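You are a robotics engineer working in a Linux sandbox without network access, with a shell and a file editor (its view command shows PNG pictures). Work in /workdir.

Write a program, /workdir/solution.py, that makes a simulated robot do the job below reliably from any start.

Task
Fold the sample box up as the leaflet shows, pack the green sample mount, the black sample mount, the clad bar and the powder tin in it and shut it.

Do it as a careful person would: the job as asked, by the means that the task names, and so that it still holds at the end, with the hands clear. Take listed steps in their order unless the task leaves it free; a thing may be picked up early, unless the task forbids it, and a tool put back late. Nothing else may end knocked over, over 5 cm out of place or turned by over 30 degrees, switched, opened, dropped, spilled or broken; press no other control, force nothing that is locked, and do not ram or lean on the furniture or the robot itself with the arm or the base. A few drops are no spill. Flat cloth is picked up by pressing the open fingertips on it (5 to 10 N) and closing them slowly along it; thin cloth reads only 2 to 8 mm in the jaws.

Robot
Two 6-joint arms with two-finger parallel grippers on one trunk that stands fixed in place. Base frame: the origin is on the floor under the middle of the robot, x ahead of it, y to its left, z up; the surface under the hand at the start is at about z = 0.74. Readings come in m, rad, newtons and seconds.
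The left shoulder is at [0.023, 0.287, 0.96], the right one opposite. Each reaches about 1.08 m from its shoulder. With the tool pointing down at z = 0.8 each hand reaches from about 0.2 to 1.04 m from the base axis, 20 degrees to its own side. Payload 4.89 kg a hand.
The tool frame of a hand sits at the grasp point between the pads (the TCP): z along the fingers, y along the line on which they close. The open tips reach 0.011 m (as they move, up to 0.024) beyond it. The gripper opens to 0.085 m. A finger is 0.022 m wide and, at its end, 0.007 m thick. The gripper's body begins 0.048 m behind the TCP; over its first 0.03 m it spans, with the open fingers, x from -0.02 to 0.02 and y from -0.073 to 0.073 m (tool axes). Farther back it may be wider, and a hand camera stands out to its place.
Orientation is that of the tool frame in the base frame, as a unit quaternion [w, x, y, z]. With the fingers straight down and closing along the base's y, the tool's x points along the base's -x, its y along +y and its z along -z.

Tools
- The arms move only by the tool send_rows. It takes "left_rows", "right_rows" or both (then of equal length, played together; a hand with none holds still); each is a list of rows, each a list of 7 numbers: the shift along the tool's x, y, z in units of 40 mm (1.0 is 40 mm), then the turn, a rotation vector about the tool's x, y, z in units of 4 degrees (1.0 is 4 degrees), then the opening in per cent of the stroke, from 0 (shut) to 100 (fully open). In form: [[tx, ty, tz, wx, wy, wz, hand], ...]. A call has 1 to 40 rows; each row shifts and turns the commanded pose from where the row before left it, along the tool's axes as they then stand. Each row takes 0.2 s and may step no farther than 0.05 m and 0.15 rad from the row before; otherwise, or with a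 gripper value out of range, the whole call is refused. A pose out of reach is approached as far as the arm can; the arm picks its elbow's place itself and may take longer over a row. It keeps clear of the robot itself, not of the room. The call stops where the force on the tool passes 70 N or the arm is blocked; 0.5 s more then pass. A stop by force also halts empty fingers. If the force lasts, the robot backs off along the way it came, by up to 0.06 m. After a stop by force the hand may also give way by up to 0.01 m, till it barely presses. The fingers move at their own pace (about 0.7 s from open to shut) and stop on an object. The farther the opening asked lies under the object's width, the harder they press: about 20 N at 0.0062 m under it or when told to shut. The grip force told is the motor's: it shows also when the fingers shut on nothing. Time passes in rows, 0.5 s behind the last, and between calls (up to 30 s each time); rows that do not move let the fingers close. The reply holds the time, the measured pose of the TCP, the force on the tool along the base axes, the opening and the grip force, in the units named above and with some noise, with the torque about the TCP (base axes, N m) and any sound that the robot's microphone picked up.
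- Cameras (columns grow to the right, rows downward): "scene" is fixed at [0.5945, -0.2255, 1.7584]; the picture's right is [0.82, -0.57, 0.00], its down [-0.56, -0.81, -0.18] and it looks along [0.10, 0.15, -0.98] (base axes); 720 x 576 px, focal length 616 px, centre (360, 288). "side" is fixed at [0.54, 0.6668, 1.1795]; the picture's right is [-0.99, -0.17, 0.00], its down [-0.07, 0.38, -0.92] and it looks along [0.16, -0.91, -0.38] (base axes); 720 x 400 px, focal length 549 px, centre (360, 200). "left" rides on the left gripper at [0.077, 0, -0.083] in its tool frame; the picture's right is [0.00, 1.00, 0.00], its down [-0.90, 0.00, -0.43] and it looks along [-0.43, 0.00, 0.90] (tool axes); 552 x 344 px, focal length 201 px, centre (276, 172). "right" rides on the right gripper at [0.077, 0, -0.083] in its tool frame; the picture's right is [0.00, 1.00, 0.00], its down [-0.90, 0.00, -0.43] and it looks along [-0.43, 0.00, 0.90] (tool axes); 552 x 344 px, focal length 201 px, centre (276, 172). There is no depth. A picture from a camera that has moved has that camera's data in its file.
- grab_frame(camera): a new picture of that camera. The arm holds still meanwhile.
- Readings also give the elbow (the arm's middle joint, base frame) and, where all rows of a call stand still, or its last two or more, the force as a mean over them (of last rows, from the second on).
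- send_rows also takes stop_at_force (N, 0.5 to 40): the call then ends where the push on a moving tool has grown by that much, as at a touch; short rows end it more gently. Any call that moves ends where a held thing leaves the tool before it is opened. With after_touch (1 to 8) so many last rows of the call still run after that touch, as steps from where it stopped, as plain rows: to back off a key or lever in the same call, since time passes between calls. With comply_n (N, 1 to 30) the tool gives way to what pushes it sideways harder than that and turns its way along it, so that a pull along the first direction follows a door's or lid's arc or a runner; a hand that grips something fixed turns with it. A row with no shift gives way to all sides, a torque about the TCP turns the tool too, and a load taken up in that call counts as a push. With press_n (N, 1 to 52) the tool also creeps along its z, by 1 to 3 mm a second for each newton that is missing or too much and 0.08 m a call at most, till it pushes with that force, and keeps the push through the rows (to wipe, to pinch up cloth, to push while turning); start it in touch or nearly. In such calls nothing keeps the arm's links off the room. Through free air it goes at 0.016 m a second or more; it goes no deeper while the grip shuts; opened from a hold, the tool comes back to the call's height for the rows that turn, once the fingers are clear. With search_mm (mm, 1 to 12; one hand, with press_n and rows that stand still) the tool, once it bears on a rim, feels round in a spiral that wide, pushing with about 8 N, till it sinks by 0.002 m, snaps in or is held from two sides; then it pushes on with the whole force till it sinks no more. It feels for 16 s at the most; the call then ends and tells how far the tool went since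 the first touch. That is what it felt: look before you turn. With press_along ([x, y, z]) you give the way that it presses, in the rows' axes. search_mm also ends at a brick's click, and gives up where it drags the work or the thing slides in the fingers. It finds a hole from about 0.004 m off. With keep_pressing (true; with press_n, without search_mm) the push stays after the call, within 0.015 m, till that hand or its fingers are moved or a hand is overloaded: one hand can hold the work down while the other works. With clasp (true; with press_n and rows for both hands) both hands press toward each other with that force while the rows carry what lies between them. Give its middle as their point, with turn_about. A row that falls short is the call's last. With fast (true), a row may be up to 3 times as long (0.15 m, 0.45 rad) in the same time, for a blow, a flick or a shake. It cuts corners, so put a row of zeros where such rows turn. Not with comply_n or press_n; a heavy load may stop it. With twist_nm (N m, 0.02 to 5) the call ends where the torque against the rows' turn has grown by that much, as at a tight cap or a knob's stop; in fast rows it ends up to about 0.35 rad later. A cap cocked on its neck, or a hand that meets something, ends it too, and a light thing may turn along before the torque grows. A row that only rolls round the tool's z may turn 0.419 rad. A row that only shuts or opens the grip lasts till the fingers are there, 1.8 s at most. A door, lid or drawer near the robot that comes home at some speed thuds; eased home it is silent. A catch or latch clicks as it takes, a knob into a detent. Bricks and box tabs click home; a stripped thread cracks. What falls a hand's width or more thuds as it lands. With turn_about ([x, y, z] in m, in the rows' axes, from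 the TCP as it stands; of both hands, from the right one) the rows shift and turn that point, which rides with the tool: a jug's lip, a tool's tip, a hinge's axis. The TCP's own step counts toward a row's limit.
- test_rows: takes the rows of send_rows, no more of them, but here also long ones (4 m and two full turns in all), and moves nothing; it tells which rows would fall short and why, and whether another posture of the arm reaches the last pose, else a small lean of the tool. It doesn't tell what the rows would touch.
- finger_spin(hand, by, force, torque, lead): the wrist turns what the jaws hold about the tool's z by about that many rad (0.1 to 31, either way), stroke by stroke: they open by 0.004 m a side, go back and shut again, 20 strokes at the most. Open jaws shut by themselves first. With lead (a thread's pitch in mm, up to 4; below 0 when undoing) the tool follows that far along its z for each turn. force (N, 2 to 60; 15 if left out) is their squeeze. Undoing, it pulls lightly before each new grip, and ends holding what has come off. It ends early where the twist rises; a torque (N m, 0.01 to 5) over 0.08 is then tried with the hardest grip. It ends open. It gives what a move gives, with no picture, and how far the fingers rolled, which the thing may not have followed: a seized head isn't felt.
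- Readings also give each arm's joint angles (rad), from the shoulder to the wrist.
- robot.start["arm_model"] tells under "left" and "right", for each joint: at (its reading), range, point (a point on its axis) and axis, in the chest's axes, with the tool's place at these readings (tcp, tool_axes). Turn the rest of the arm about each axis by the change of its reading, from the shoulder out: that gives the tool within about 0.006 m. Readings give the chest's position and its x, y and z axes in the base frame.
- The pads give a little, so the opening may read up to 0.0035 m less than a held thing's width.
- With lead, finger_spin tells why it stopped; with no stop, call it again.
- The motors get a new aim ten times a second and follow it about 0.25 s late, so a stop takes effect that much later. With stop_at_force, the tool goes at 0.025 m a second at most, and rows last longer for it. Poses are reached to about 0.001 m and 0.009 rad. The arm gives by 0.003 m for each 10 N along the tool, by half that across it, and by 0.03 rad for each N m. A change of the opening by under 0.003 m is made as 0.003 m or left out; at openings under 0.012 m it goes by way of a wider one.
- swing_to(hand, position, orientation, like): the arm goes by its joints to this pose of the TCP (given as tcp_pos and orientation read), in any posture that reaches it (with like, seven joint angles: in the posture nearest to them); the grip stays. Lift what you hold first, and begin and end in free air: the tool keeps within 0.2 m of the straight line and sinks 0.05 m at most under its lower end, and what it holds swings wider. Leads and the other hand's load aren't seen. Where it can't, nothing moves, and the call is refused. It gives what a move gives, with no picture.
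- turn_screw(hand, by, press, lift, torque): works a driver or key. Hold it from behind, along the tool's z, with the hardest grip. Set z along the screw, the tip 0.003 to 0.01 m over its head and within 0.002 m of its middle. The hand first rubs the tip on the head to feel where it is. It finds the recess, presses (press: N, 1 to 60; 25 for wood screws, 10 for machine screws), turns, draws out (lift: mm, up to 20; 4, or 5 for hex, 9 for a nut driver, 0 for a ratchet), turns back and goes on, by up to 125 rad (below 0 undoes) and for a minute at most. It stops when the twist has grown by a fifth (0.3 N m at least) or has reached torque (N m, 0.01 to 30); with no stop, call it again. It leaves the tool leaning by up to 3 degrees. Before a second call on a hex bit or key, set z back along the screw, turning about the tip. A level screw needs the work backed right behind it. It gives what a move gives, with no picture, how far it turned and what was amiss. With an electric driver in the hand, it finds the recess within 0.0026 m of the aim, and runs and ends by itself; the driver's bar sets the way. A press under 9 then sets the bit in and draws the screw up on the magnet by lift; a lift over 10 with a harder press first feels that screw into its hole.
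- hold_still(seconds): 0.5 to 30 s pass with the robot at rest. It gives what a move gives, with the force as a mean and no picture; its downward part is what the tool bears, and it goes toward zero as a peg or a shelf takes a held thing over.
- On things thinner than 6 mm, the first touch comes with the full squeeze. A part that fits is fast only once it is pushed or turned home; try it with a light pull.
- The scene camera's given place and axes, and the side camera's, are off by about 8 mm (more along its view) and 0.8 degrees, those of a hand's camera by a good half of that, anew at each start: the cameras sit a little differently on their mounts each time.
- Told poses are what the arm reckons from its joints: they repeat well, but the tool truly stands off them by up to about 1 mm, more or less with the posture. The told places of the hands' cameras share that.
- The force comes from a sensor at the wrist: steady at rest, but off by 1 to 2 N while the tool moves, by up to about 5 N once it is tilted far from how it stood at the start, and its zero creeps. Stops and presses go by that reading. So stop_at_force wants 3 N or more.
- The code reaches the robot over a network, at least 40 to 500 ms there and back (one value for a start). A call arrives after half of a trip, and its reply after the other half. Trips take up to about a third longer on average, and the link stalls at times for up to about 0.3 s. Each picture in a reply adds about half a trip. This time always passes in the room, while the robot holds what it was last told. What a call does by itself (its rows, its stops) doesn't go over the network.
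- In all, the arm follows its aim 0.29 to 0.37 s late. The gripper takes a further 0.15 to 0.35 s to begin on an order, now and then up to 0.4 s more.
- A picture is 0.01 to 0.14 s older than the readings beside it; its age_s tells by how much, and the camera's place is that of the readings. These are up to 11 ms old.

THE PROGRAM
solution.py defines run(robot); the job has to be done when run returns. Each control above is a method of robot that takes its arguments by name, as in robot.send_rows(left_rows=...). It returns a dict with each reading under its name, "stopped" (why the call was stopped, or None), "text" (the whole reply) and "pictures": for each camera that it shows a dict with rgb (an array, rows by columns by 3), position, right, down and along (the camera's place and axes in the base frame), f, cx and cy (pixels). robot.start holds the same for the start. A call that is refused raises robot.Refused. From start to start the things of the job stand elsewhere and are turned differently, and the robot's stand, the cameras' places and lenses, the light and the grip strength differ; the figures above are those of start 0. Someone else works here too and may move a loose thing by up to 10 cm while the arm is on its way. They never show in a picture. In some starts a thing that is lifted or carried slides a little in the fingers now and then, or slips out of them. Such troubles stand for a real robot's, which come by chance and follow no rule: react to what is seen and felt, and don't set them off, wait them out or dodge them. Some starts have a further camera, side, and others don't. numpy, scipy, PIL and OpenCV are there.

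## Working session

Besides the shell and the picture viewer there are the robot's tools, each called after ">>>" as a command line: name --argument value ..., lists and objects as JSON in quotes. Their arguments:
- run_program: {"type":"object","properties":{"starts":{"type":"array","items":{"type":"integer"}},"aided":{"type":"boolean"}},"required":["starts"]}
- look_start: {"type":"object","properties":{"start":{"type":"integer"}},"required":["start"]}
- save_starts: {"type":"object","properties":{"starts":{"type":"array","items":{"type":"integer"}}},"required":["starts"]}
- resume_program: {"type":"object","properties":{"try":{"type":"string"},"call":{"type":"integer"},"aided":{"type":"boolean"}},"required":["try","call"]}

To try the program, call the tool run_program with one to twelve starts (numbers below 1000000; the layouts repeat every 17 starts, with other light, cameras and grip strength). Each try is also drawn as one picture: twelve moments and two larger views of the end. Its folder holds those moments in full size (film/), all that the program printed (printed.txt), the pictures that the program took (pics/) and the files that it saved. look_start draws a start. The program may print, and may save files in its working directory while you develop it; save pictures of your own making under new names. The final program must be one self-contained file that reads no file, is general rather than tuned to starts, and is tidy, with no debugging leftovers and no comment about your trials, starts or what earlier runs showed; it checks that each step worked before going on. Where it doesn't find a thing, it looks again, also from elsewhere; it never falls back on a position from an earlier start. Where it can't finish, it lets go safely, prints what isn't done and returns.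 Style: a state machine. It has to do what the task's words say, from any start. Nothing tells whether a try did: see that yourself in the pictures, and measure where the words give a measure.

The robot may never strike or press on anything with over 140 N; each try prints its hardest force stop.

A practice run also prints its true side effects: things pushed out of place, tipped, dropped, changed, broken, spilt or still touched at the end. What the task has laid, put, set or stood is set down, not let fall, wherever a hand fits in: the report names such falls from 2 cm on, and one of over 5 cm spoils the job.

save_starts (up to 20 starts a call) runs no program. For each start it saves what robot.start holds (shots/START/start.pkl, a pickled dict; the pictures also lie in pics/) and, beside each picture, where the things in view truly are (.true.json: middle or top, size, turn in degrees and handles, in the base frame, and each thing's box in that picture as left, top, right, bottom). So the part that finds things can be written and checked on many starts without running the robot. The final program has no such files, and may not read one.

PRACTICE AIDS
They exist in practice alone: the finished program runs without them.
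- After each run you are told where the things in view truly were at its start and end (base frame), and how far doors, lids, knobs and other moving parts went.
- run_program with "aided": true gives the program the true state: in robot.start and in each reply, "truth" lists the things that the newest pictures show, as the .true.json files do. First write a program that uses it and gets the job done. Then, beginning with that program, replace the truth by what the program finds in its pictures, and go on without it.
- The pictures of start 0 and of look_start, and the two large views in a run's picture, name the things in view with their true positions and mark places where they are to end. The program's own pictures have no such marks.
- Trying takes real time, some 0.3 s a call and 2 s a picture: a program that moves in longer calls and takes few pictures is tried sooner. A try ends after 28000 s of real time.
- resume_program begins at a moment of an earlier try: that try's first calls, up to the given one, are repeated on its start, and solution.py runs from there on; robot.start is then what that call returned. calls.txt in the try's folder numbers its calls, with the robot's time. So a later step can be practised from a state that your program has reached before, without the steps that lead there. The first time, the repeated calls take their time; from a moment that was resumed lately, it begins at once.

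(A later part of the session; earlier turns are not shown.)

>>> run_program --starts '[219,220,221,222,223,224,225,226,227,228]'

```text
start 219: the program ran to its end; ended at 1352 s after 549 calls; force stops 0; side effects: none; picture: runs/069_start219/film.png
truly, at the start (base frame, m): sample box middle [0.731, -0.256, 0.741], turned -82.0 degrees; green sample mount middle [0.647, -0.032, 0.75], turned 92.0 degrees; sample box inside top [0.733, -0.256, 0.743], turned -82.0 degrees; black sample mount middle [0.864, -0.048, 0.75], turned -61.0 degrees; clad bar middle [0.974, -0.405, 0.749], turned -41.0 degrees; powder tin middle [0.588, -0.436, 0.752], turned 143.0 degrees; sample box left front ear middle [0.62, -0.159, 0.741], turned to 0.0 degrees (shut 90.0, open 0.0); sample box left side middle [0.716, -0.146, 0.741], turned to 0.0 degrees (shut 90.0, open 0.0); outer cone middle [0.78, 0.265, 0.876], turned -90.0 degrees; union nut middle [0.78, 0.265, 0.839], turned -90.0 degrees; sample box left back ear middle [0.811, -0.134, 0.741], turned to 0.0 degrees (shut 90.0, open 0.0); scrap tray middle [0.86, 0.11, 0.752], turned -90.0 degrees; sample box right front ear middle [0.649, -0.379, 0.741], turned to 0.0 degrees (shut 90.0, open 0.0); sample box inner wall middle [0.591, -0.275, 0.741], turned to 0.0 degrees (shut 90.0, open 0.0); sample box wall top middle [0.613, -0.272, 0.741], turned to 0.0 degrees (shut 90.0, open 0.0); sample box front wall middle [0.636, -0.269, 0.741], turned to -0.0 degrees (shut 90.0, open 0.0)
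truly, at the end (base frame, m): sample box middle [0.638, -0.142, 0.741], turned -85.0 degrees; green sample mount middle [0.61, -0.109, 0.753], turned 97.0 degrees; sample box inside top [0.64, -0.142, 0.743], turned -85.0 degrees; black sample mount middle [0.664, -0.105, 0.753], turned -57.0 degrees; clad bar middle [0.671, -0.173, 0.752], turned -85.0 degrees; powder tin middle [0.619, -0.175, 0.755], turned 152.0 degrees; sample box right front ear middle [0.571, -0.216, 0.761], turned to 89.5 degrees (shut 90.0, open 0.0); sample box wall top middle [0.565, -0.148, 0.78], turned to 89.8 degrees (shut 90.0, open 0.0); sample box front wall middle [0.562, -0.149, 0.761], turned to 89.2 degrees (shut 90.0, open 0.0); sample box inner wall middle [0.569, -0.148, 0.761], turned to 89.2 degrees (shut 90.0, open 0.0); sample box lid flap middle [0.575, -0.148, 0.76], turned to 98.5 degrees (shut 90.0, open 0.0); sample box right side middle [0.646, -0.234, 0.761], turned to 89.5 degrees (shut 90.0, open 0.0); sample box right lid wing middle [0.648, -0.23, 0.763], turned to 87.1 degrees (shut 90.0, open 0.0); sample box left front ear middle [0.56, -0.081, 0.761], turned to 89.5 degrees (shut 90.0, open 0.0)
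truly, parts that move: sample box left front ear turns from 90 (shut) to 0 (open) degrees: 0 at the start, -31.3 to 156.3 on the way, 89.5 at the end; sample box left side turns from 90 (shut) to 0 (open) degrees: 0 at the start, -0.2 to 147.2 on the way, 89.2 at the end; sample box left back ear turns from 90 (shut) to 0 (open) degrees: 0 at the start, -31.3 to 154.9 on the way, 90.2 at the end; sample box right front ear turns from 90 (shut) to 0 (open) degrees: 0 at the start, -42.1 to 152.5 on the way, 89.5 at the end; sample box inner wall turns from 90 (shut) to 0 (open) degrees: 0 at the start, -0.4 to 109.6 on the way, 89.2 at the end; sample box wall top turns from 90 (shut) to 0 (open) degrees: 0 at the start, -0.6 to 98.5 on the way, 89.8 at the end; sample box front wall turns from 90 (shut) to 0 (open) degrees: -0 at the start, -0 to 90.7 on the way, 89.2 at the end; sample box right side turns from 90 (shut) to 0 (open) degrees: 0 at the start, -0.1 to 149.8 on the way, 89.5 at the end
pack powder tin: the powder tin slipped out of the fingers
The box is folded, packed and shut.

start 220: the program ran to its end; ended at 1041 s after 438 calls; force stops 0; side effects: none; picture: runs/069_start220/film.png
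truly, at the start (base frame, m): sample box middle [0.736, -0.145, 0.742], turned -63.0 degrees; green sample mount middle [0.562, 0.043, 0.75], turned -142.0 degrees; sample box inside top [0.737, -0.144, 0.743], turned -63.0 degrees; black sample mount middle [0.679, 0.062, 0.75], turned 71.0 degrees; clad bar middle [0.722, -0.374, 0.749], turned -3.0 degrees; powder tin middle [0.616, -0.359, 0.752], turned 1.0 degrees; outer cone middle [0.73, 0.315, 0.876], turned -90.0 degrees; union nut middle [0.73, 0.315, 0.839], turned -90.0 degrees; sample box right front ear middle [0.699, -0.288, 0.742], turned to -0.0 degrees (shut 90.0, open 0.0); sample box inner wall middle [0.609, -0.208, 0.742], turned to 0.0 degrees (shut 90.0, open 0.0); sample box wall top middle [0.63, -0.198, 0.742], turned to 0.0 degrees (shut 90.0, open 0.0); sample box front wall middle [0.65, -0.188, 0.742], turned to -0.0 degrees (shut 90.0, open 0.0); sample box right side middle [0.786, -0.244, 0.742], turned to -0.0 degrees (shut 90.0, open 0.0); sample box left side middle [0.686, -0.045, 0.742], turned to -0.0 degrees (shut 90.0, open 0.0); sample box left front ear middle [0.599, -0.09, 0.742], turned to -0.0 degrees (shut 90.0, open 0.0); scrap tray middle [0.81, 0.16, 0.752], turned -90.0 degrees
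truly, at the end (base frame, m): sample box middle [0.591, -0.144, 0.741], turned -85.0 degrees; green sample mount middle [0.562, -0.114, 0.753], turned -138.0 degrees; sample box inside top [0.593, -0.144, 0.743], turned -85.0 degrees; black sample mount middle [0.617, -0.11, 0.753], turned 77.0 degrees; clad bar middle [0.626, -0.176, 0.752], turned -85.0 degrees; powder tin middle [0.571, -0.18, 0.755], turned 6.0 degrees; sample box right front ear middle [0.524, -0.218, 0.761], turned to 89.5 degrees (shut 90.0, open 0.0); sample box wall top middle [0.518, -0.151, 0.78], turned to 90.1 degrees (shut 90.0, open 0.0); sample box front wall middle [0.515, -0.151, 0.761], turned to 89.2 degrees (shut 90.0, open 0.0); sample box inner wall middle [0.522, -0.15, 0.761], turned to 88.9 degrees (shut 90.0, open 0.0); sample box lid flap middle [0.528, -0.15, 0.759], turned to 99.2 degrees (shut 90.0, open 0.0); sample box right side middle [0.599, -0.236, 0.761], turned to 89.5 degrees (shut 90.0, open 0.0); sample box right lid wing middle [0.601, -0.232, 0.763], turned to 87.1 degrees (shut 90.0, open 0.0); sample box left front ear middle [0.512, -0.083, 0.761], turned to 89.5 degrees (shut 90.0, open 0.0); sample box lid middle [0.596, -0.144, 0.777], turned to 91.8 degrees (shut 90.0, open 0.0); outer cone middle [0.73, 0.315, 0.876], turned -90.0 degrees
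truly, parts that move: sample box right front ear turns from 90 (shut) to 0 (open) degrees: -0 at the start, -45 to 155.1 on the way, 89.5 at the end; sample box inner wall turns from 90 (shut) to 0 (open) degrees: 0 at the start, -0.3 to 109.4 on the way, 88.9 at the end; sample box wall top turns from 90 (shut) to 0 (open) degrees: 0 at the start, -0.5 to 98.6 on the way, 90.1 at the end; sample box front wall turns from 90 (shut) to 0 (open) degrees: -0 at the start, -0.1 to 90.8 on the way, 89.2 at the end; sample box right side turns from 90 (shut) to 0 (open) degrees: -0 at the start, -0.1 to 150.5 on the way, 89.5 at the end; sample box left side turns from 90 (shut) to 0 (open) degrees: -0 at the start, -0.1 to 147.9 on the way, 89.2 at the end; sample box left front ear turns from 90 (shut) to 0 (open) degrees: -0 at the start, -34.4 to 156.3 on the way, 89.5 at the end; sample box back wall turns from 90 (shut) to 0 (open) degrees: -0.1 at the start, -0.3 to 90.6 on the way, 90.6 at the end
The box is folded, packed and shut.

start 221: the program ran to its end; ended at 1136 s after 488 calls; force stops 0; side effects: powder tin was let fall 5 cm into its place; picture: runs/069_start221/film.png
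truly, at the start (base frame, m): sample box middle [0.695, -0.121, 0.741], turned -82.0 degrees; green sample mount middle [0.625, 0.067, 0.75], turned -18.0 degrees; sample box inside top [0.696, -0.121, 0.743], turned -82.0 degrees; black sample mount middle [0.674, 0.137, 0.75], turned 79.0 degrees; clad bar middle [0.644, -0.393, 0.749], turned -89.0 degrees; powder tin middle [0.897, -0.357, 0.752], turned -131.0 degrees; sample box right front ear middle [0.613, -0.244, 0.741], turned to 0.0 degrees (shut 90.0, open 0.0); outer cone middle [0.73, 0.315, 0.876], turned -90.0 degrees; sample box right side middle [0.709, -0.231, 0.741], turned to 0.0 degrees (shut 90.0, open 0.0); sample box inner wall middle [0.554, -0.14, 0.741], turned to 0.0 degrees (shut 90.0, open 0.0); sample box wall top middle [0.577, -0.137, 0.741], turned to 0.0 degrees (shut 90.0, open 0.0); sample box front wall middle [0.599, -0.134, 0.741], turned to -0.0 degrees (shut 90.0, open 0.0); union nut middle [0.73, 0.315, 0.839], turned -90.0 degrees; sample box left front ear middle [0.584, -0.024, 0.741], turned to 0.0 degrees (shut 90.0, open 0.0); sample box left side middle [0.68, -0.011, 0.741], turned to 0.0 degrees (shut 90.0, open 0.0); sample box right back ear middle [0.804, -0.219, 0.741], turned to 0.0 degrees (shut 90.0, open 0.0)
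truly, at the end (base frame, m): sample box middle [0.597, -0.142, 0.741], turned -85.0 degrees; green sample mount middle [0.569, -0.111, 0.753], turned -12.0 degrees; sample box inside top [0.599, -0.141, 0.743], turned -85.0 degrees; black sample mount middle [0.623, -0.106, 0.753], turned 84.0 degrees; clad bar middle [0.632, -0.173, 0.752], turned -85.0 degrees; powder tin middle [0.807, -0.352, 0.752], turned -130.0 degrees; sample box right front ear middle [0.53, -0.216, 0.761], turned to 89.5 degrees (shut 90.0, open 0.0); sample box wall top middle [0.524, -0.148, 0.78], turned to 91.5 degrees (shut 90.0, open 0.0); sample box front wall middle [0.521, -0.149, 0.761], turned to 89.2 degrees (shut 90.0, open 0.0); sample box inner wall middle [0.528, -0.148, 0.761], turned to 87.4 degrees (shut 90.0, open 0.0); sample box right side middle [0.606, -0.233, 0.761], turned to 89.1 degrees (shut 90.0, open 0.0); sample box left front ear middle [0.518, -0.081, 0.761], turned to 89.5 degrees (shut 90.0, open 0.0); outer cone middle [0.73, 0.315, 0.876], turned -90.0 degrees; union nut middle [0.73, 0.315, 0.839], turned -90.0 degrees
truly, parts that move: sample box right front ear turns from 90 (shut) to 0 (open) degrees: 0 at the start, -41.4 to 154.5 on the way, 89.5 at the end; sample box right side turns from 90 (shut) to 0 (open) degrees: 0 at the start, -0.1 to 149.6 on the way, 89.1 at the end; sample box inner wall turns from 90 (shut) to 0 (open) degrees: 0 at the start, -0.3 to 108.8 on the way, 87.4 at the end; sample box wall top turns from 90 (shut) to 0 (open) degrees: 0 at the start, -0.4 to 98.5 on the way, 91.5 at the end; sample box front wall turns from 90 (shut) to 0 (open) degrees: -0 at the start, -0 to 90.8 on the way, 89.2 at the end; sample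 box left front ear turns from 90 (shut) to 0 (open) degrees: 0 at the start, -43.9 to 155.9 on the way, 89.5 at the end; sample box left side turns from 90 (shut) to 0 (open) degrees: 0 at the start, 0 to 150.2 on the way, 89.4 at the end; sample box right back ear turns from 90 (shut) to 0 (open) degrees: 0 at the start, -41.3 to 153.7 on the way, 89.8 at the end
pack black sample mount: the black sample mount slipped out of the fingers
pack clad bar: the clad bar slipped out of the fingers
pack powder tin: the powder tin slipped out of the fingers
pack clad bar: no way to get at the clad bar
pack clad bar: no way to get at the clad bar
pack clad bar: no way to get at the clad bar
pack clad bar: no way to get at the clad bar
pack clad bar: no way to get at the clad bar
pack clad bar: no way to get at the clad bar
pack clad bar: no way to get at the clad bar
pack clad bar: no way to get at the clad bar
Gave up at 'pack clad bar'. Not done: packing the clad bar, packing the powder tin, shutting the box.

start 222: the program ran to its end; ended at 1040 s after 448 calls; force stops 0; side effects: none; picture: runs/069_start222/film.png
truly, at the start (base frame, m): sample box middle [0.729, -0.149, 0.741], turned -88.0 degrees; green sample mount middle [0.554, 0.079, 0.75], turned -97.0 degrees; sample box inside top [0.731, -0.149, 0.743], turned -88.0 degrees; black sample mount middle [0.697, 0.046, 0.75], turned -138.0 degrees; clad bar middle [0.612, -0.364, 0.749], turned -38.0 degrees; powder tin middle [0.926, -0.352, 0.752], turned -149.0 degrees; sample box right front ear middle [0.636, -0.263, 0.741], turned to 0.0 degrees (shut 90.0, open 0.0); outer cone middle [0.73, 0.315, 0.876], turned -90.0 degrees; sample box left front ear middle [0.628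, -0.042, 0.741], turned to 0.0 degrees (shut 90.0, open 0.0); sample box right side middle [0.733, -0.26, 0.741], turned to 0.0 degrees (shut 90.0, open 0.0); sample box inner wall middle [0.588, -0.154, 0.741], turned to 0.0 degrees (shut 90.0, open 0.0); sample box wall top middle [0.61, -0.153, 0.741], turned to 0.0 degrees (shut 90.0, open 0.0); union nut middle [0.73, 0.315, 0.839], turned -90.0 degrees; sample box front wall middle [0.633, -0.153, 0.741], turned to -0.0 degrees (shut 90.0, open 0.0); sample box left side middle [0.725, -0.038, 0.741], turned to 0.0 degrees (shut 90.0, open 0.0); scrap tray middle [0.81, 0.16, 0.752], turned -90.0 degrees
truly, at the end (base frame, m): sample box middle [0.599, -0.143, 0.741], turned -85.0 degrees; green sample mount middle [0.571, -0.112, 0.753], turned -92.0 degrees; sample box inside top [0.6, -0.143, 0.743], turned -85.0 degrees; black sample mount middle [0.624, -0.108, 0.753], turned -134.0 degrees; clad bar middle [0.632, -0.175, 0.752], turned -86.0 degrees; powder tin middle [0.577, -0.18, 0.755], turned -145.0 degrees; sample box right front ear middle [0.531, -0.216, 0.761], turned to 89.5 degrees (shut 90.0, open 0.0); sample box wall top middle [0.525, -0.149, 0.78], turned to 89.6 degrees (shut 90.0, open 0.0); sample box front wall middle [0.522, -0.149, 0.761], turned to 89.2 degrees (shut 90.0, open 0.0); sample box inner wall middle [0.529, -0.149, 0.761], turned to 89.4 degrees (shut 90.0, open 0.0); sample box lid flap middle [0.535, -0.148, 0.759], turned to 98.2 degrees (shut 90.0, open 0.0); sample box right side middle [0.606, -0.235, 0.761], turned to 89.5 degrees (shut 90.0, open 0.0); sample box right lid wing middle [0.608, -0.231, 0.763], turned to 87.1 degrees (shut 90.0, open 0.0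); sample box left front ear middle [0.52, -0.082, 0.761], turned to 89.5 degrees (shut 90.0, open 0.0); sample box lid middle [0.603, -0.143, 0.777], turned to 91.9 degrees (shut 90.0, open 0.0); outer cone middle [0.73, 0.315, 0.876], turned -90.0 degrees
truly, parts that move: sample box right front ear turns from 90 (shut) to 0 (open) degrees: 0 at the start, -40.1 to 150.7 on the way, 89.5 at the end; sample box left front ear turns from 90 (shut) to 0 (open) degrees: 0 at the start, -41.8 to 152.5 on the way, 89.5 at the end; sample box right side turns from 90 (shut) to 0 (open) degrees: 0 at the start, -0.1 to 149.3 on the way, 89.5 at the end; sample box inner wall turns from 90 (shut) to 0 (open) degrees: 0 at the start, -0.5 to 108.9 on the way, 89.4 at the end; sample box wall top turns from 90 (shut) to 0 (open) degrees: 0 at the start, -0.4 to 98.3 on the way, 89.6 at the end; sample box front wall turns from 90 (shut) to 0 (open) degrees: -0 at the start, -0 to 90.8 on the way, 89.2 at the end; sample box left side turns from 90 (shut) to 0 (open) degrees: 0 at the start, -0.1 to 149.7 on the way, 89.5 at the end; sample box back wall turns from 90 (shut) to 0 (open) degrees: -0 at the start, -0.3 to 90.6 on the way, 90.6 at the end
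The box is folded, packed and shut.

start 223: the program ran to its end; ended at 1300 s after 539 calls; force stops 0; side effects: none; picture: runs/069_start223/film.png
truly, at the start (base frame, m): sample box middle [0.758, -0.213, 0.741], turned -112.0 degrees; green sample mount middle [0.767, 0.147, 0.75], turned 21.0 degrees; sample box inside top [0.759, -0.214, 0.743], turned -112.0 degrees; black sample mount middle [0.692, -0.015, 0.75], turned -55.0 degrees; clad bar middle [0.675, -0.387, 0.749], turned -23.0 degrees; powder tin middle [0.852, -0.468, 0.752], turned -11.0 degrees; sample box left front ear middle [0.71, -0.074, 0.741], turned to 0.0 degrees (shut 90.0, open 0.0); outer cone middle [0.78, 0.265, 0.876], turned -90.0 degrees; union nut middle [0.78, 0.265, 0.839], turned -90.0 degrees; sample box inner wall middle [0.627, -0.159, 0.741], turned to 0.0 degrees (shut 90.0, open 0.0); sample box wall top middle [0.648, -0.168, 0.741], turned to 0.0 degrees (shut 90.0, open 0.0); sample box left side middle [0.8, -0.111, 0.741], turned to 0.0 degrees (shut 90.0, open 0.0); scrap tray middle [0.86, 0.11, 0.752], turned -90.0 degrees; sample box front wall middle [0.669, -0.177, 0.741], turned to -0.0 degrees (shut 90.0, open 0.0); sample box right front ear middle [0.625, -0.279, 0.741], turned to 0.0 degrees (shut 90.0, open 0.0); sample box right side middle [0.715, -0.316, 0.741], turned to 0.0 degrees (shut 90.0, open 0.0)
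truly, at the end (base frame, m): sample box middle [0.64, -0.148, 0.741], turned -87.0 degrees; green sample mount middle [0.613, -0.119, 0.753], turned -6.0 degrees; sample box inside top [0.641, -0.148, 0.743], turned -87.0 degrees; black sample mount middle [0.666, -0.115, 0.753], turned -51.0 degrees; clad bar middle [0.674, -0.181, 0.752], turned -86.0 degrees; powder tin middle [0.618, -0.185, 0.755], turned -7.0 degrees; sample box right front ear middle [0.57, -0.22, 0.761], turned to 89.5 degrees (shut 90.0, open 0.0); sample box wall top middle [0.566, -0.153, 0.78], turned to 91.6 degrees (shut 90.0, open 0.0); sample box front wall middle [0.563, -0.153, 0.761], turned to 89.2 degrees (shut 90.0, open 0.0); sample box inner wall middle [0.57, -0.153, 0.761], turned to 87.4 degrees (shut 90.0, open 0.0); sample box lid flap middle [0.576, -0.152, 0.758], turned to 99.1 degrees (shut 90.0, open 0.0); sample box right side middle [0.645, -0.24, 0.761], turned to 89.3 degrees (shut 90.0, open 0.0); sample box right lid wing middle [0.648, -0.236, 0.762], turned to 87.1 degrees (shut 90.0, open 0.0); sample box left front ear middle [0.562, -0.085, 0.761], turned to 89.5 degrees (shut 90.0, open 0.0)
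truly, parts that move: sample box left front ear turns from 90 (shut) to 0 (open) degrees: 0 at the start, -38.6 to 153.5 on the way, 89.5 at the end; sample box inner wall turns from 90 (shut) to 0 (open) degrees: 0 at the start, -0.4 to 109 on the way, 87.4 at the end; sample box wall top turns from 90 (shut) to 0 (open) degrees: 0 at the start, -0.6 to 98.6 on the way, 91.6 at the end; sample box left side turns from 90 (shut) to 0 (open) degrees: 0 at the start, -0.1 to 149 on the way, 89.4 at the end; sample box front wall turns from 90 (shut) to 0 (open) degrees: -0 at the start, -0 to 90.7 on the way, 89.2 at the end; sample box right front ear turns from 90 (shut) to 0 (open) degrees: 0 at the start, -44.3 to 153.3 on the way, 89.5 at the end; sample box right side turns from 90 (shut) to 0 (open) degrees: 0 at the start, -0.1 to 150.3 on the way, 89.3 at the end; sample box back wall turns from 90 (shut) to 0 (open) degrees: -0 at the start, -0.3 to 90.6 on the way, 90.6 at the end
The box is folded, packed and shut.

start 224: the program ran to its end; ended at 1173 s after 533 calls; force stops 0; side effects: none; picture: runs/069_start224/film.png
truly, at the start (base frame, m): sample box middle [0.736, -0.228, 0.741], turned -83.0 degrees; green sample mount middle [0.597, 0.034, 0.75], turned 178.0 degrees; sample box inside top [0.738, -0.228, 0.743], turned -83.0 degrees; black sample mount middle [0.647, -0.044, 0.75], turned -179.0 degrees; clad bar middle [0.672, -0.482, 0.749], turned -129.0 degrees; powder tin middle [0.882, -0.448, 0.752], turned 118.0 degrees; outer cone middle [0.78, 0.215, 0.876], turned -90.0 degrees; union nut middle [0.78, 0.215, 0.839], turned -90.0 degrees; sample box left front ear middle [0.626, -0.13, 0.741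], turned to 0.0 degrees (shut 90.0, open 0.0); sample box right front ear middle [0.652, -0.35, 0.741], turned to 0.0 degrees (shut 90.0, open 0.0); sample box left side middle [0.723, -0.118, 0.741], turned to 0.0 degrees (shut 90.0, open 0.0); sample box right side middle [0.749, -0.339, 0.741], turned to 0.0 degrees (shut 90.0, open 0.0); sample box inner wall middle [0.595, -0.245, 0.741], turned to 0.0 degrees (shut 90.0, open 0.0); sample box wall top middle [0.618, -0.242, 0.741], turned to 0.0 degrees (shut 90.0, open 0.0); sample box front wall middle [0.64, -0.24, 0.741], turned to -0.0 degrees (shut 90.0, open 0.0); scrap tray middle [0.86, 0.06, 0.752], turned -90.0 degrees
truly, at the end (base frame, m): sample box middle [0.64, -0.183, 0.741], turned -88.0 degrees; green sample mount middle [0.612, -0.151, 0.753], turned 180.0 degrees; sample box inside top [0.642, -0.183, 0.743], turned -88.0 degrees; black sample mount middle [0.668, -0.148, 0.753], turned -176.0 degrees; clad bar middle [0.673, -0.218, 0.752], turned -87.0 degrees; powder tin middle [0.617, -0.218, 0.755], turned 121.0 degrees; sample box right front ear middle [0.57, -0.253, 0.761], turned to 89.5 degrees (shut 90.0, open 0.0); sample box wall top middle [0.567, -0.186, 0.781], turned to 88.0 degrees (shut 90.0, open 0.0); sample box front wall middle [0.563, -0.186, 0.761], turned to 89.2 degrees (shut 90.0, open 0.0); sample box inner wall middle [0.57, -0.186, 0.762], turned to 90.9 degrees (shut 90.0, open 0.0); sample box lid flap middle [0.576, -0.186, 0.759], turned to 96.4 degrees (shut 90.0, open 0.0); sample box right side middle [0.644, -0.275, 0.761], turned to 89.3 degrees (shut 90.0, open 0.0); sample box right lid wing middle [0.647, -0.27, 0.762], turned to 87.1 degrees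 (shut 90.0, open 0.0); sample box left front ear middle [0.564, -0.119, 0.761], turned to 89.5 degrees (shut 90.0, open 0.0); sample box lid middle [0.645, -0.183, 0.777], turned to 92.1 degrees (shut 90.0, open 0.0)
truly, parts that move: sample box left front ear turns from 90 (shut) to 0 (open) degrees: 0 at the start, -35.2 to 147.2 on the way, 89.5 at the end; sample box right front ear turns from 90 (shut) to 0 (open) degrees: 0 at the start, -41.9 to 155.1 on the way, 89.5 at the end; sample box left side turns from 90 (shut) to 0 (open) degrees: 0 at the start, -0.1 to 148.1 on the way, 89.3 at the end; sample box right side turns from 90 (shut) to 0 (open) degrees: 0 at the start, -0.1 to 149.8 on the way, 89.3 at the end; sample box inner wall turns from 90 (shut) to 0 (open) degrees: 0 at the start, -0.3 to 109.4 on the way, 90.9 at the end; sample box wall top turns from 90 (shut) to 0 (open) degrees: 0 at the start, -0.7 to 98.4 on the way, 88 at the end; sample box front wall turns from 90 (shut) to 0 (open) degrees: -0 at the start, -0 to 90.7 on the way, 89.2 at the end; sample box back wall turns from 90 (shut) to 0 (open) degrees: -0 at the start, -0.3 to 89.5 on the way, 89.5 at the end
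The box is folded, packed and shut.

start 225: the program ran to its end; ended at 1221 s after 573 calls; force stops 0; side effects: none; picture: runs/069_start225/film.png
truly, at the start (base frame, m): sample box middle [0.664, -0.212, 0.742], turned 88.0 degrees; green sample mount middle [0.588, 0.11, 0.75], turned 97.0 degrees; sample box inside top [0.663, -0.212, 0.743], turned 88.0 degrees; black sample mount middle [0.634, -0.017, 0.75], turned -150.0 degrees; clad bar middle [0.612, -0.418, 0.749], turned -68.0 degrees; powder tin middle [0.741, -0.423, 0.752], turned -152.0 degrees; outer cone middle [0.63, 0.265, 0.876], turned -90.0 degrees; union nut middle [0.63, 0.265, 0.839], turned -90.0 degrees; scrap tray middle [0.71, 0.11, 0.752], turned -90.0 degrees; sample box right side middle [0.667, -0.101, 0.742], turned to -0.0 degrees (shut 90.0, open 0.0); sample box right back ear middle [0.572, -0.098, 0.742], turned to 0.0 degrees (shut 90.0, open 0.0); sample box left lid wing middle [0.472, -0.308, 0.741], turned to 0.0 degrees (shut 90.0, open 0.0); sample box left back ear middle [0.566, -0.32, 0.742], turned to 0.0 degrees (shut 90.0, open 0.0); sample box right front ear middle [0.765, -0.104, 0.742], turned to -0.0 degrees (shut 90.0, open 0.0); sample box right lid wing middle [0.477, -0.105, 0.741], turned to 0.0 degrees (shut 90.0, open 0.0); sample box left side middle [0.661, -0.323, 0.742], turned to -0.0 degrees (shut 90.0, open 0.0)
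truly, at the end (base frame, m): sample box middle [0.522, -0.143, 0.741], turned -88.0 degrees; green sample mount middle [0.496, -0.111, 0.753], turned 100.0 degrees; sample box inside top [0.524, -0.143, 0.743], turned -88.0 degrees; black sample mount middle [0.55, -0.108, 0.753], turned -148.0 degrees; clad bar middle [0.556, -0.175, 0.752], turned -87.0 degrees; powder tin middle [0.502, -0.176, 0.755], turned -150.0 degrees; sample box right front ear middle [0.451, -0.214, 0.761], turned to 89.5 degrees (shut 90.0, open 0.0); sample box wall top middle [0.448, -0.146, 0.78], turned to 90.2 degrees (shut 90.0, open 0.0); sample box right side middle [0.526, -0.235, 0.761], turned to 89.1 degrees (shut 90.0, open 0.0); sample box right lid wing middle [0.528, -0.231, 0.763], turned to 87.0 degrees (shut 90.0, open 0.0); sample box front wall middle [0.445, -0.146, 0.761], turned to 89.2 degrees (shut 90.0, open 0.0); sample box inner wall middle [0.452, -0.146, 0.761], turned to 88.7 degrees (shut 90.0, open 0.0); sample box lid flap middle [0.458, -0.146, 0.761], turned to 100.0 degrees (shut 90.0, open 0.0); outer cone middle [0.63, 0.265, 0.876], turned -90.0 degrees; union nut middle [0.63, 0.265, 0.839], turned -90.0 degrees; sample box lid middle [0.526, -0.143, 0.778], turned to 91.2 degrees (shut 90.0, open 0.0)
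truly, parts that move: sample box right side turns from 90 (shut) to 0 (open) degrees: -0 at the start, -0.2 to 149.3 on the way, 89.1 at the end; sample box right back ear turns from 90 (shut) to 0 (open) degrees: 0 at the start, -40 to 152.5 on the way, 90 at the end; sample box left lid wing turns from 90 (shut) to 0 (open) degrees: 0 at the start, 0 to 123.7 on the way, 87.1 at the end; sample box left back ear turns from 90 (shut) to 0 (open) degrees: 0 at the start, -49.6 to 152.7 on the way, 90 at the end; sample box right front ear turns from 90 (shut) to 0 (open) degrees: -0 at the start, -40.1 to 151.8 on the way, 89.5 at the end; sample box right lid wing turns from 90 (shut) to 0 (open) degrees: 0 at the start, 0 to 124 on the way, 87 at the end; sample box left side turns from 90 (shut) to 0 (open) degrees: -0 at the start, -0.1 to 151.8 on the way, 89.5 at the end; sample box lid flap turns from 90 (shut) to 0 (open) degrees: -0 at the start, -0.2 to 168.5 on the way, 100 at the end
The box is folded, packed and shut.

start 226: the program ran to its end; ended at 1099 s after 473 calls; force stops 0; side effects: none; picture: runs/069_start226/film.png
truly, at the start (base frame, m): sample box middle [0.685, -0.215, 0.742], turned -109.0 degrees; green sample mount middle [0.681, 0.153, 0.75], turned 27.0 degrees; sample box inside top [0.687, -0.215, 0.743], turned -109.0 degrees; black sample mount middle [0.825, -0.027, 0.75], turned -129.0 degrees; clad bar middle [0.57, -0.438, 0.749], turned 141.0 degrees; powder tin middle [0.808, -0.469, 0.752], turned 65.0 degrees; sample box left front ear middle [0.629, -0.078, 0.742], turned to -0.0 degrees (shut 90.0, open 0.0); outer cone middle [0.73, 0.315, 0.876], turned -90.0 degrees; sample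 box inner wall middle [0.551, -0.168, 0.742], turned to 0.0 degrees (shut 90.0, open 0.0); sample box wall top middle [0.573, -0.176, 0.742], turned to 0.0 degrees (shut 90.0, open 0.0); sample box left side middle [0.722, -0.11, 0.742], turned to -0.0 degrees (shut 90.0, open 0.0); union nut middle [0.73, 0.315, 0.839], turned -90.0 degrees; sample box front wall middle [0.594, -0.183, 0.742], turned to -0.0 degrees (shut 90.0, open 0.0); sample box right front ear middle [0.557, -0.287, 0.742], turned to -0.0 degrees (shut 90.0, open 0.0); scrap tray middle [0.81, 0.16, 0.752], turned -90.0 degrees; sample box right side middle [0.649, -0.32, 0.742], turned to -0.0 degrees (shut 90.0, open 0.0)
truly, at the end (base frame, m): sample box middle [0.597, -0.146, 0.741], turned -87.0 degrees; green sample mount middle [0.571, -0.113, 0.753], turned 29.0 degrees; sample box inside top [0.599, -0.146, 0.743], turned -87.0 degrees; black sample mount middle [0.626, -0.11, 0.753], turned -125.0 degrees; clad bar middle [0.631, -0.177, 0.752], turned 92.0 degrees; powder tin middle [0.575, -0.179, 0.755], turned 67.0 degrees; sample box right front ear middle [0.527, -0.217, 0.761], turned to 89.5 degrees (shut 90.0, open 0.0); sample box wall top middle [0.524, -0.15, 0.78], turned to 90.0 degrees (shut 90.0, open 0.0); sample box front wall middle [0.52, -0.15, 0.761], turned to 89.2 degrees (shut 90.0, open 0.0); sample box inner wall middle [0.528, -0.149, 0.761], turned to 88.9 degrees (shut 90.0, open 0.0); sample box lid flap middle [0.533, -0.149, 0.76], turned to 97.6 degrees (shut 90.0, open 0.0); sample box right side middle [0.602, -0.237, 0.761], turned to 89.5 degrees (shut 90.0, open 0.0); sample box right lid wing middle [0.604, -0.233, 0.763], turned to 87.1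 degrees (shut 90.0, open 0.0); sample box left front ear middle [0.52, -0.082, 0.761], turned to 89.5 degrees (shut 90.0, open 0.0); sample box lid middle [0.602, -0.146, 0.778], turned to 91.5 degrees (shut 90.0, open 0.0); outer cone middle [0.73, 0.315, 0.876], turned -90.0 degrees
truly, parts that move: sample box left front ear turns from 90 (shut) to 0 (open) degrees: -0 at the start, -37.5 to 154.3 on the way, 89.5 at the end; sample box inner wall turns from 90 (shut) to 0 (open) degrees: 0 at the start, -0.1 to 109.3 on the way, 88.9 at the end; sample box wall top turns from 90 (shut) to 0 (open) degrees: 0 at the start, -0.4 to 98.2 on the way, 90 at the end; sample box left side turns from 90 (shut) to 0 (open) degrees: -0 at the start, -0.1 to 148.6 on the way, 89.2 at the end; sample box front wall turns from 90 (shut) to 0 (open) degrees: -0 at the start, -0 to 90.7 on the way, 89.2 at the end; sample box right front ear turns from 90 (shut) to 0 (open) degrees: -0 at the start, -46.9 to 153.9 on the way, 89.5 at the end; sample box right side turns from 90 (shut) to 0 (open) degrees: -0 at the start, -0.1 to 151 on the way, 89.5 at the end; sample box back wall turns from 90 (shut) to 0 (open) degrees: -0.1 at the start, -0.3 to 90.6 on the way, 90.6 at the end
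The box is folded, packed and shut.

start 227: the program ran to its end; ended at 940 s after 444 calls; force stops 0; side effects: none; picture: runs/069_start227/film.png
truly, at the start (base frame, m): sample box middle [0.663, -0.213, 0.741], turned -69.0 degrees; green sample mount middle [0.594, 0.042, 0.75], turned 85.0 degrees; sample box inside top [0.664, -0.212, 0.743], turned -69.0 degrees; black sample mount middle [0.682, 0.036, 0.75], turned -111.0 degrees; clad bar middle [0.732, -0.417, 0.749], turned 112.0 degrees; powder tin middle [0.63, -0.445, 0.752], turned 78.0 degrees; sample box inner wall middle [0.531, -0.265, 0.741], turned to 0.0 degrees (shut 90.0, open 0.0); sample box right front ear middle [0.613, -0.352, 0.741], turned to 0.0 degrees (shut 90.0, open 0.0); sample box wall top middle [0.552, -0.256, 0.741], turned to -0.0 degrees (shut 90.0, open 0.0); sample box front wall middle [0.573, -0.248, 0.741], turned to -0.0 degrees (shut 90.0, open 0.0); sample box left side middle [0.622, -0.109, 0.741], turned to 0.0 degrees (shut 90.0, open 0.0); sample box left front ear middle [0.532, -0.145, 0.741], turned to 0.0 degrees (shut 90.0, open 0.0); sample box left back ear middle [0.711, -0.075, 0.741], turned to 0.0 degrees (shut 90.0, open 0.0); outer cone middle [0.73, 0.265, 0.876], turned -90.0 degrees; sample box right side middle [0.703, -0.316, 0.741], turned to 0.0 degrees (shut 90.0, open 0.0); union nut middle [0.73, 0.265, 0.839], turned -90.0 degrees
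truly, at the end (base frame, m): sample box middle [0.592, -0.152, 0.741], turned -82.0 degrees; green sample mount middle [0.562, -0.123, 0.753], turned 93.0 degrees; sample box inside top [0.594, -0.152, 0.743], turned -82.0 degrees; black sample mount middle [0.616, -0.115, 0.753], turned -102.0 degrees; clad bar middle [0.628, -0.179, 0.752], turned 99.0 degrees; powder tin middle [0.573, -0.186, 0.755], turned 86.0 degrees; sample box right front ear middle [0.529, -0.229, 0.761], turned to 89.5 degrees (shut 90.0, open 0.0); sample box wall top middle [0.519, -0.162, 0.78], turned to 89.6 degrees (shut 90.0, open 0.0); sample box front wall middle [0.516, -0.163, 0.761], turned to 89.2 degrees (shut 90.0, open 0.0); sample box inner wall middle [0.523, -0.162, 0.761], turned to 89.3 degrees (shut 90.0, open 0.0); sample box lid flap middle [0.529, -0.161, 0.759], turned to 100.2 degrees (shut 90.0, open 0.0); sample box right side middle [0.605, -0.243, 0.761], turned to 89.6 degrees (shut 90.0, open 0.0); sample box right lid wing middle [0.607, -0.239, 0.763], turned to 87.1 degrees (shut 90.0, open 0.0); sample box left front ear middle [0.51, -0.096, 0.761], turned to 89.5 degrees (shut 90.0, open 0.0); sample box lid middle [0.597, -0.152, 0.777], turned to 91.8 degrees (shut 90.0, open 0.0); outer cone middle [0.73, 0.265, 0.876], turned -90.0 degrees
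truly, parts that move: sample box inner wall turns from 90 (shut) to 0 (open) degrees: 0 at the start, -0.7 to 109.8 on the way, 89.3 at the end; sample box right front ear turns from 90 (shut) to 0 (open) degrees: 0 at the start, -48.8 to 156.8 on the way, 89.5 at the end; sample box wall top turns from 90 (shut) to 0 (open) degrees: -0 at the start, -0.7 to 98.7 on the way, 89.6 at the end; sample box front wall turns from 90 (shut) to 0 (open) degrees: -0 at the start, -0.1 to 90.8 on the way, 89.2 at the end; sample box left side turns from 90 (shut) to 0 (open) degrees: 0 at the start, -0.1 to 150.6 on the way, 89.5 at the end; sample box left front ear turns from 90 (shut) to 0 (open) degrees: 0 at the start, -45.3 to 158.3 on the way, 89.5 at the end; sample box left back ear turns from 90 (shut) to 0 (open) degrees: 0 at the start, -45.3 to 157.5 on the way, 91.2 at the end; sample box right side turns from 90 (shut) to 0 (open) degrees: 0 at the start, 0 to 151.5 on the way, 89.6 at the end
The box is folded, packed and shut.

start 228: the program ran to its end; ended at 1014 s after 481 calls; force stops 0; side effects: none; picture: runs/069_start228/film.png
truly, at the start (base frame, m): sample box middle [0.62, -0.109, 0.741], turned -117.0 degrees; green sample mount middle [0.599, 0.182, 0.75], turned -162.0 degrees; sample box inside top [0.621, -0.109, 0.743], turned -117.0 degrees; black sample mount middle [0.584, 0.111, 0.75], turned -168.0 degrees; clad bar middle [0.468, -0.339, 0.749], turned 64.0 degrees; powder tin middle [0.492, -0.478, 0.752], turned -54.0 degrees; sample box right back ear middle [0.654, -0.251, 0.741], turned to 0.0 degrees (shut 90.0, open 0.0); outer cone middle [0.63, 0.315, 0.876], turned -90.0 degrees; sample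 box right side middle [0.569, -0.207, 0.741], turned to 0.0 degrees (shut 90.0, open 0.0); sample box right lid wing middle [0.742, -0.286, 0.741], turned to 0.0 degrees (shut 90.0, open 0.0); sample box left front ear middle [0.584, 0.035, 0.741], turned to 0.0 degrees (shut 90.0, open 0.0); union nut middle [0.63, 0.315, 0.839], turned -90.0 degrees; sample box inner wall middle [0.494, -0.044, 0.741], turned to 0.0 degrees (shut 90.0, open 0.0); sample box wall top middle [0.514, -0.054, 0.741], turned to 0.0 degrees (shut 90.0, open 0.0); sample box right front ear middle [0.482, -0.162, 0.741], turned to 0.0 degrees (shut 90.0, open 0.0); sample box left side middle [0.671, -0.01, 0.741], turned to 0.0 degrees (shut 90.0, open 0.0)
truly, at the end (base frame, m): sample box middle [0.514, -0.143, 0.741], turned -85.0 degrees; green sample mount middle [0.484, -0.11, 0.753], turned -157.0 degrees; sample box inside top [0.515, -0.143, 0.743], turned -85.0 degrees; black sample mount middle [0.54, -0.105, 0.753], turned -163.0 degrees; clad bar middle [0.548, -0.171, 0.752], turned 94.0 degrees; powder tin middle [0.493, -0.176, 0.755], turned -35.0 degrees; sample box right front ear middle [0.446, -0.217, 0.761], turned to 89.5 degrees (shut 90.0, open 0.0); sample box wall top middle [0.44, -0.15, 0.78], turned to 89.7 degrees (shut 90.0, open 0.0); outer cone middle [0.63, 0.315, 0.876], turned -90.0 degrees; sample box front wall middle [0.437, -0.15, 0.761], turned to 89.2 degrees (shut 90.0, open 0.0); sample box right side middle [0.522, -0.235, 0.761], turned to 89.3 degrees (shut 90.0, open 0.0); sample box right lid wing middle [0.524, -0.23, 0.762], turned to 87.1 degrees (shut 90.0, open 0.0); sample box inner wall middle [0.444, -0.149, 0.761], turned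 to 89.2 degrees (shut 90.0, open 0.0); union nut middle [0.63, 0.315, 0.839], turned -90.0 degrees; sample box lid flap middle [0.451, -0.149, 0.758], turned to 100.3 degrees (shut 90.0, open 0.0); burnt lens middle [0.6, 0.455, 0.748], turned -90.0 degrees
truly, parts that move: sample box right back ear turns from 90 (shut) to 0 (open) degrees: 0 at the start, -40 to 153.3 on the way, 89.9 at the end; sample box right side turns from 90 (shut) to 0 (open) degrees: 0 at the start, -0.1 to 149.3 on the way, 89.3 at the end; sample box right lid wing turns from 90 (shut) to 0 (open) degrees: 0 at the start, 0 to 123.1 on the way, 87.1 at the end; sample box left front ear turns from 90 (shut) to 0 (open) degrees: 0 at the start, -42.4 to 156 on the way, 89.5 at the end; sample box inner wall turns from 90 (shut) to 0 (open) degrees: 0 at the start, -0.7 to 108.8 on the way, 89.2 at the end; sample box wall top turns from 90 (shut) to 0 (open) degrees: 0 at the start, -0.6 to 98.2 on the way, 89.7 at the end; sample box right front ear turns from 90 (shut) to 0 (open) degrees: 0 at the start, -40 to 152.9 on the way, 89.5 at the end; sample box left side turns from 90 (shut) to 0 (open) degrees: 0 at the start, -0.1 to 149.8 on the way, 89.3 at the end
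pack powder tin: the powder tin slipped out of the fingers
The box is folded, packed and shut.
```

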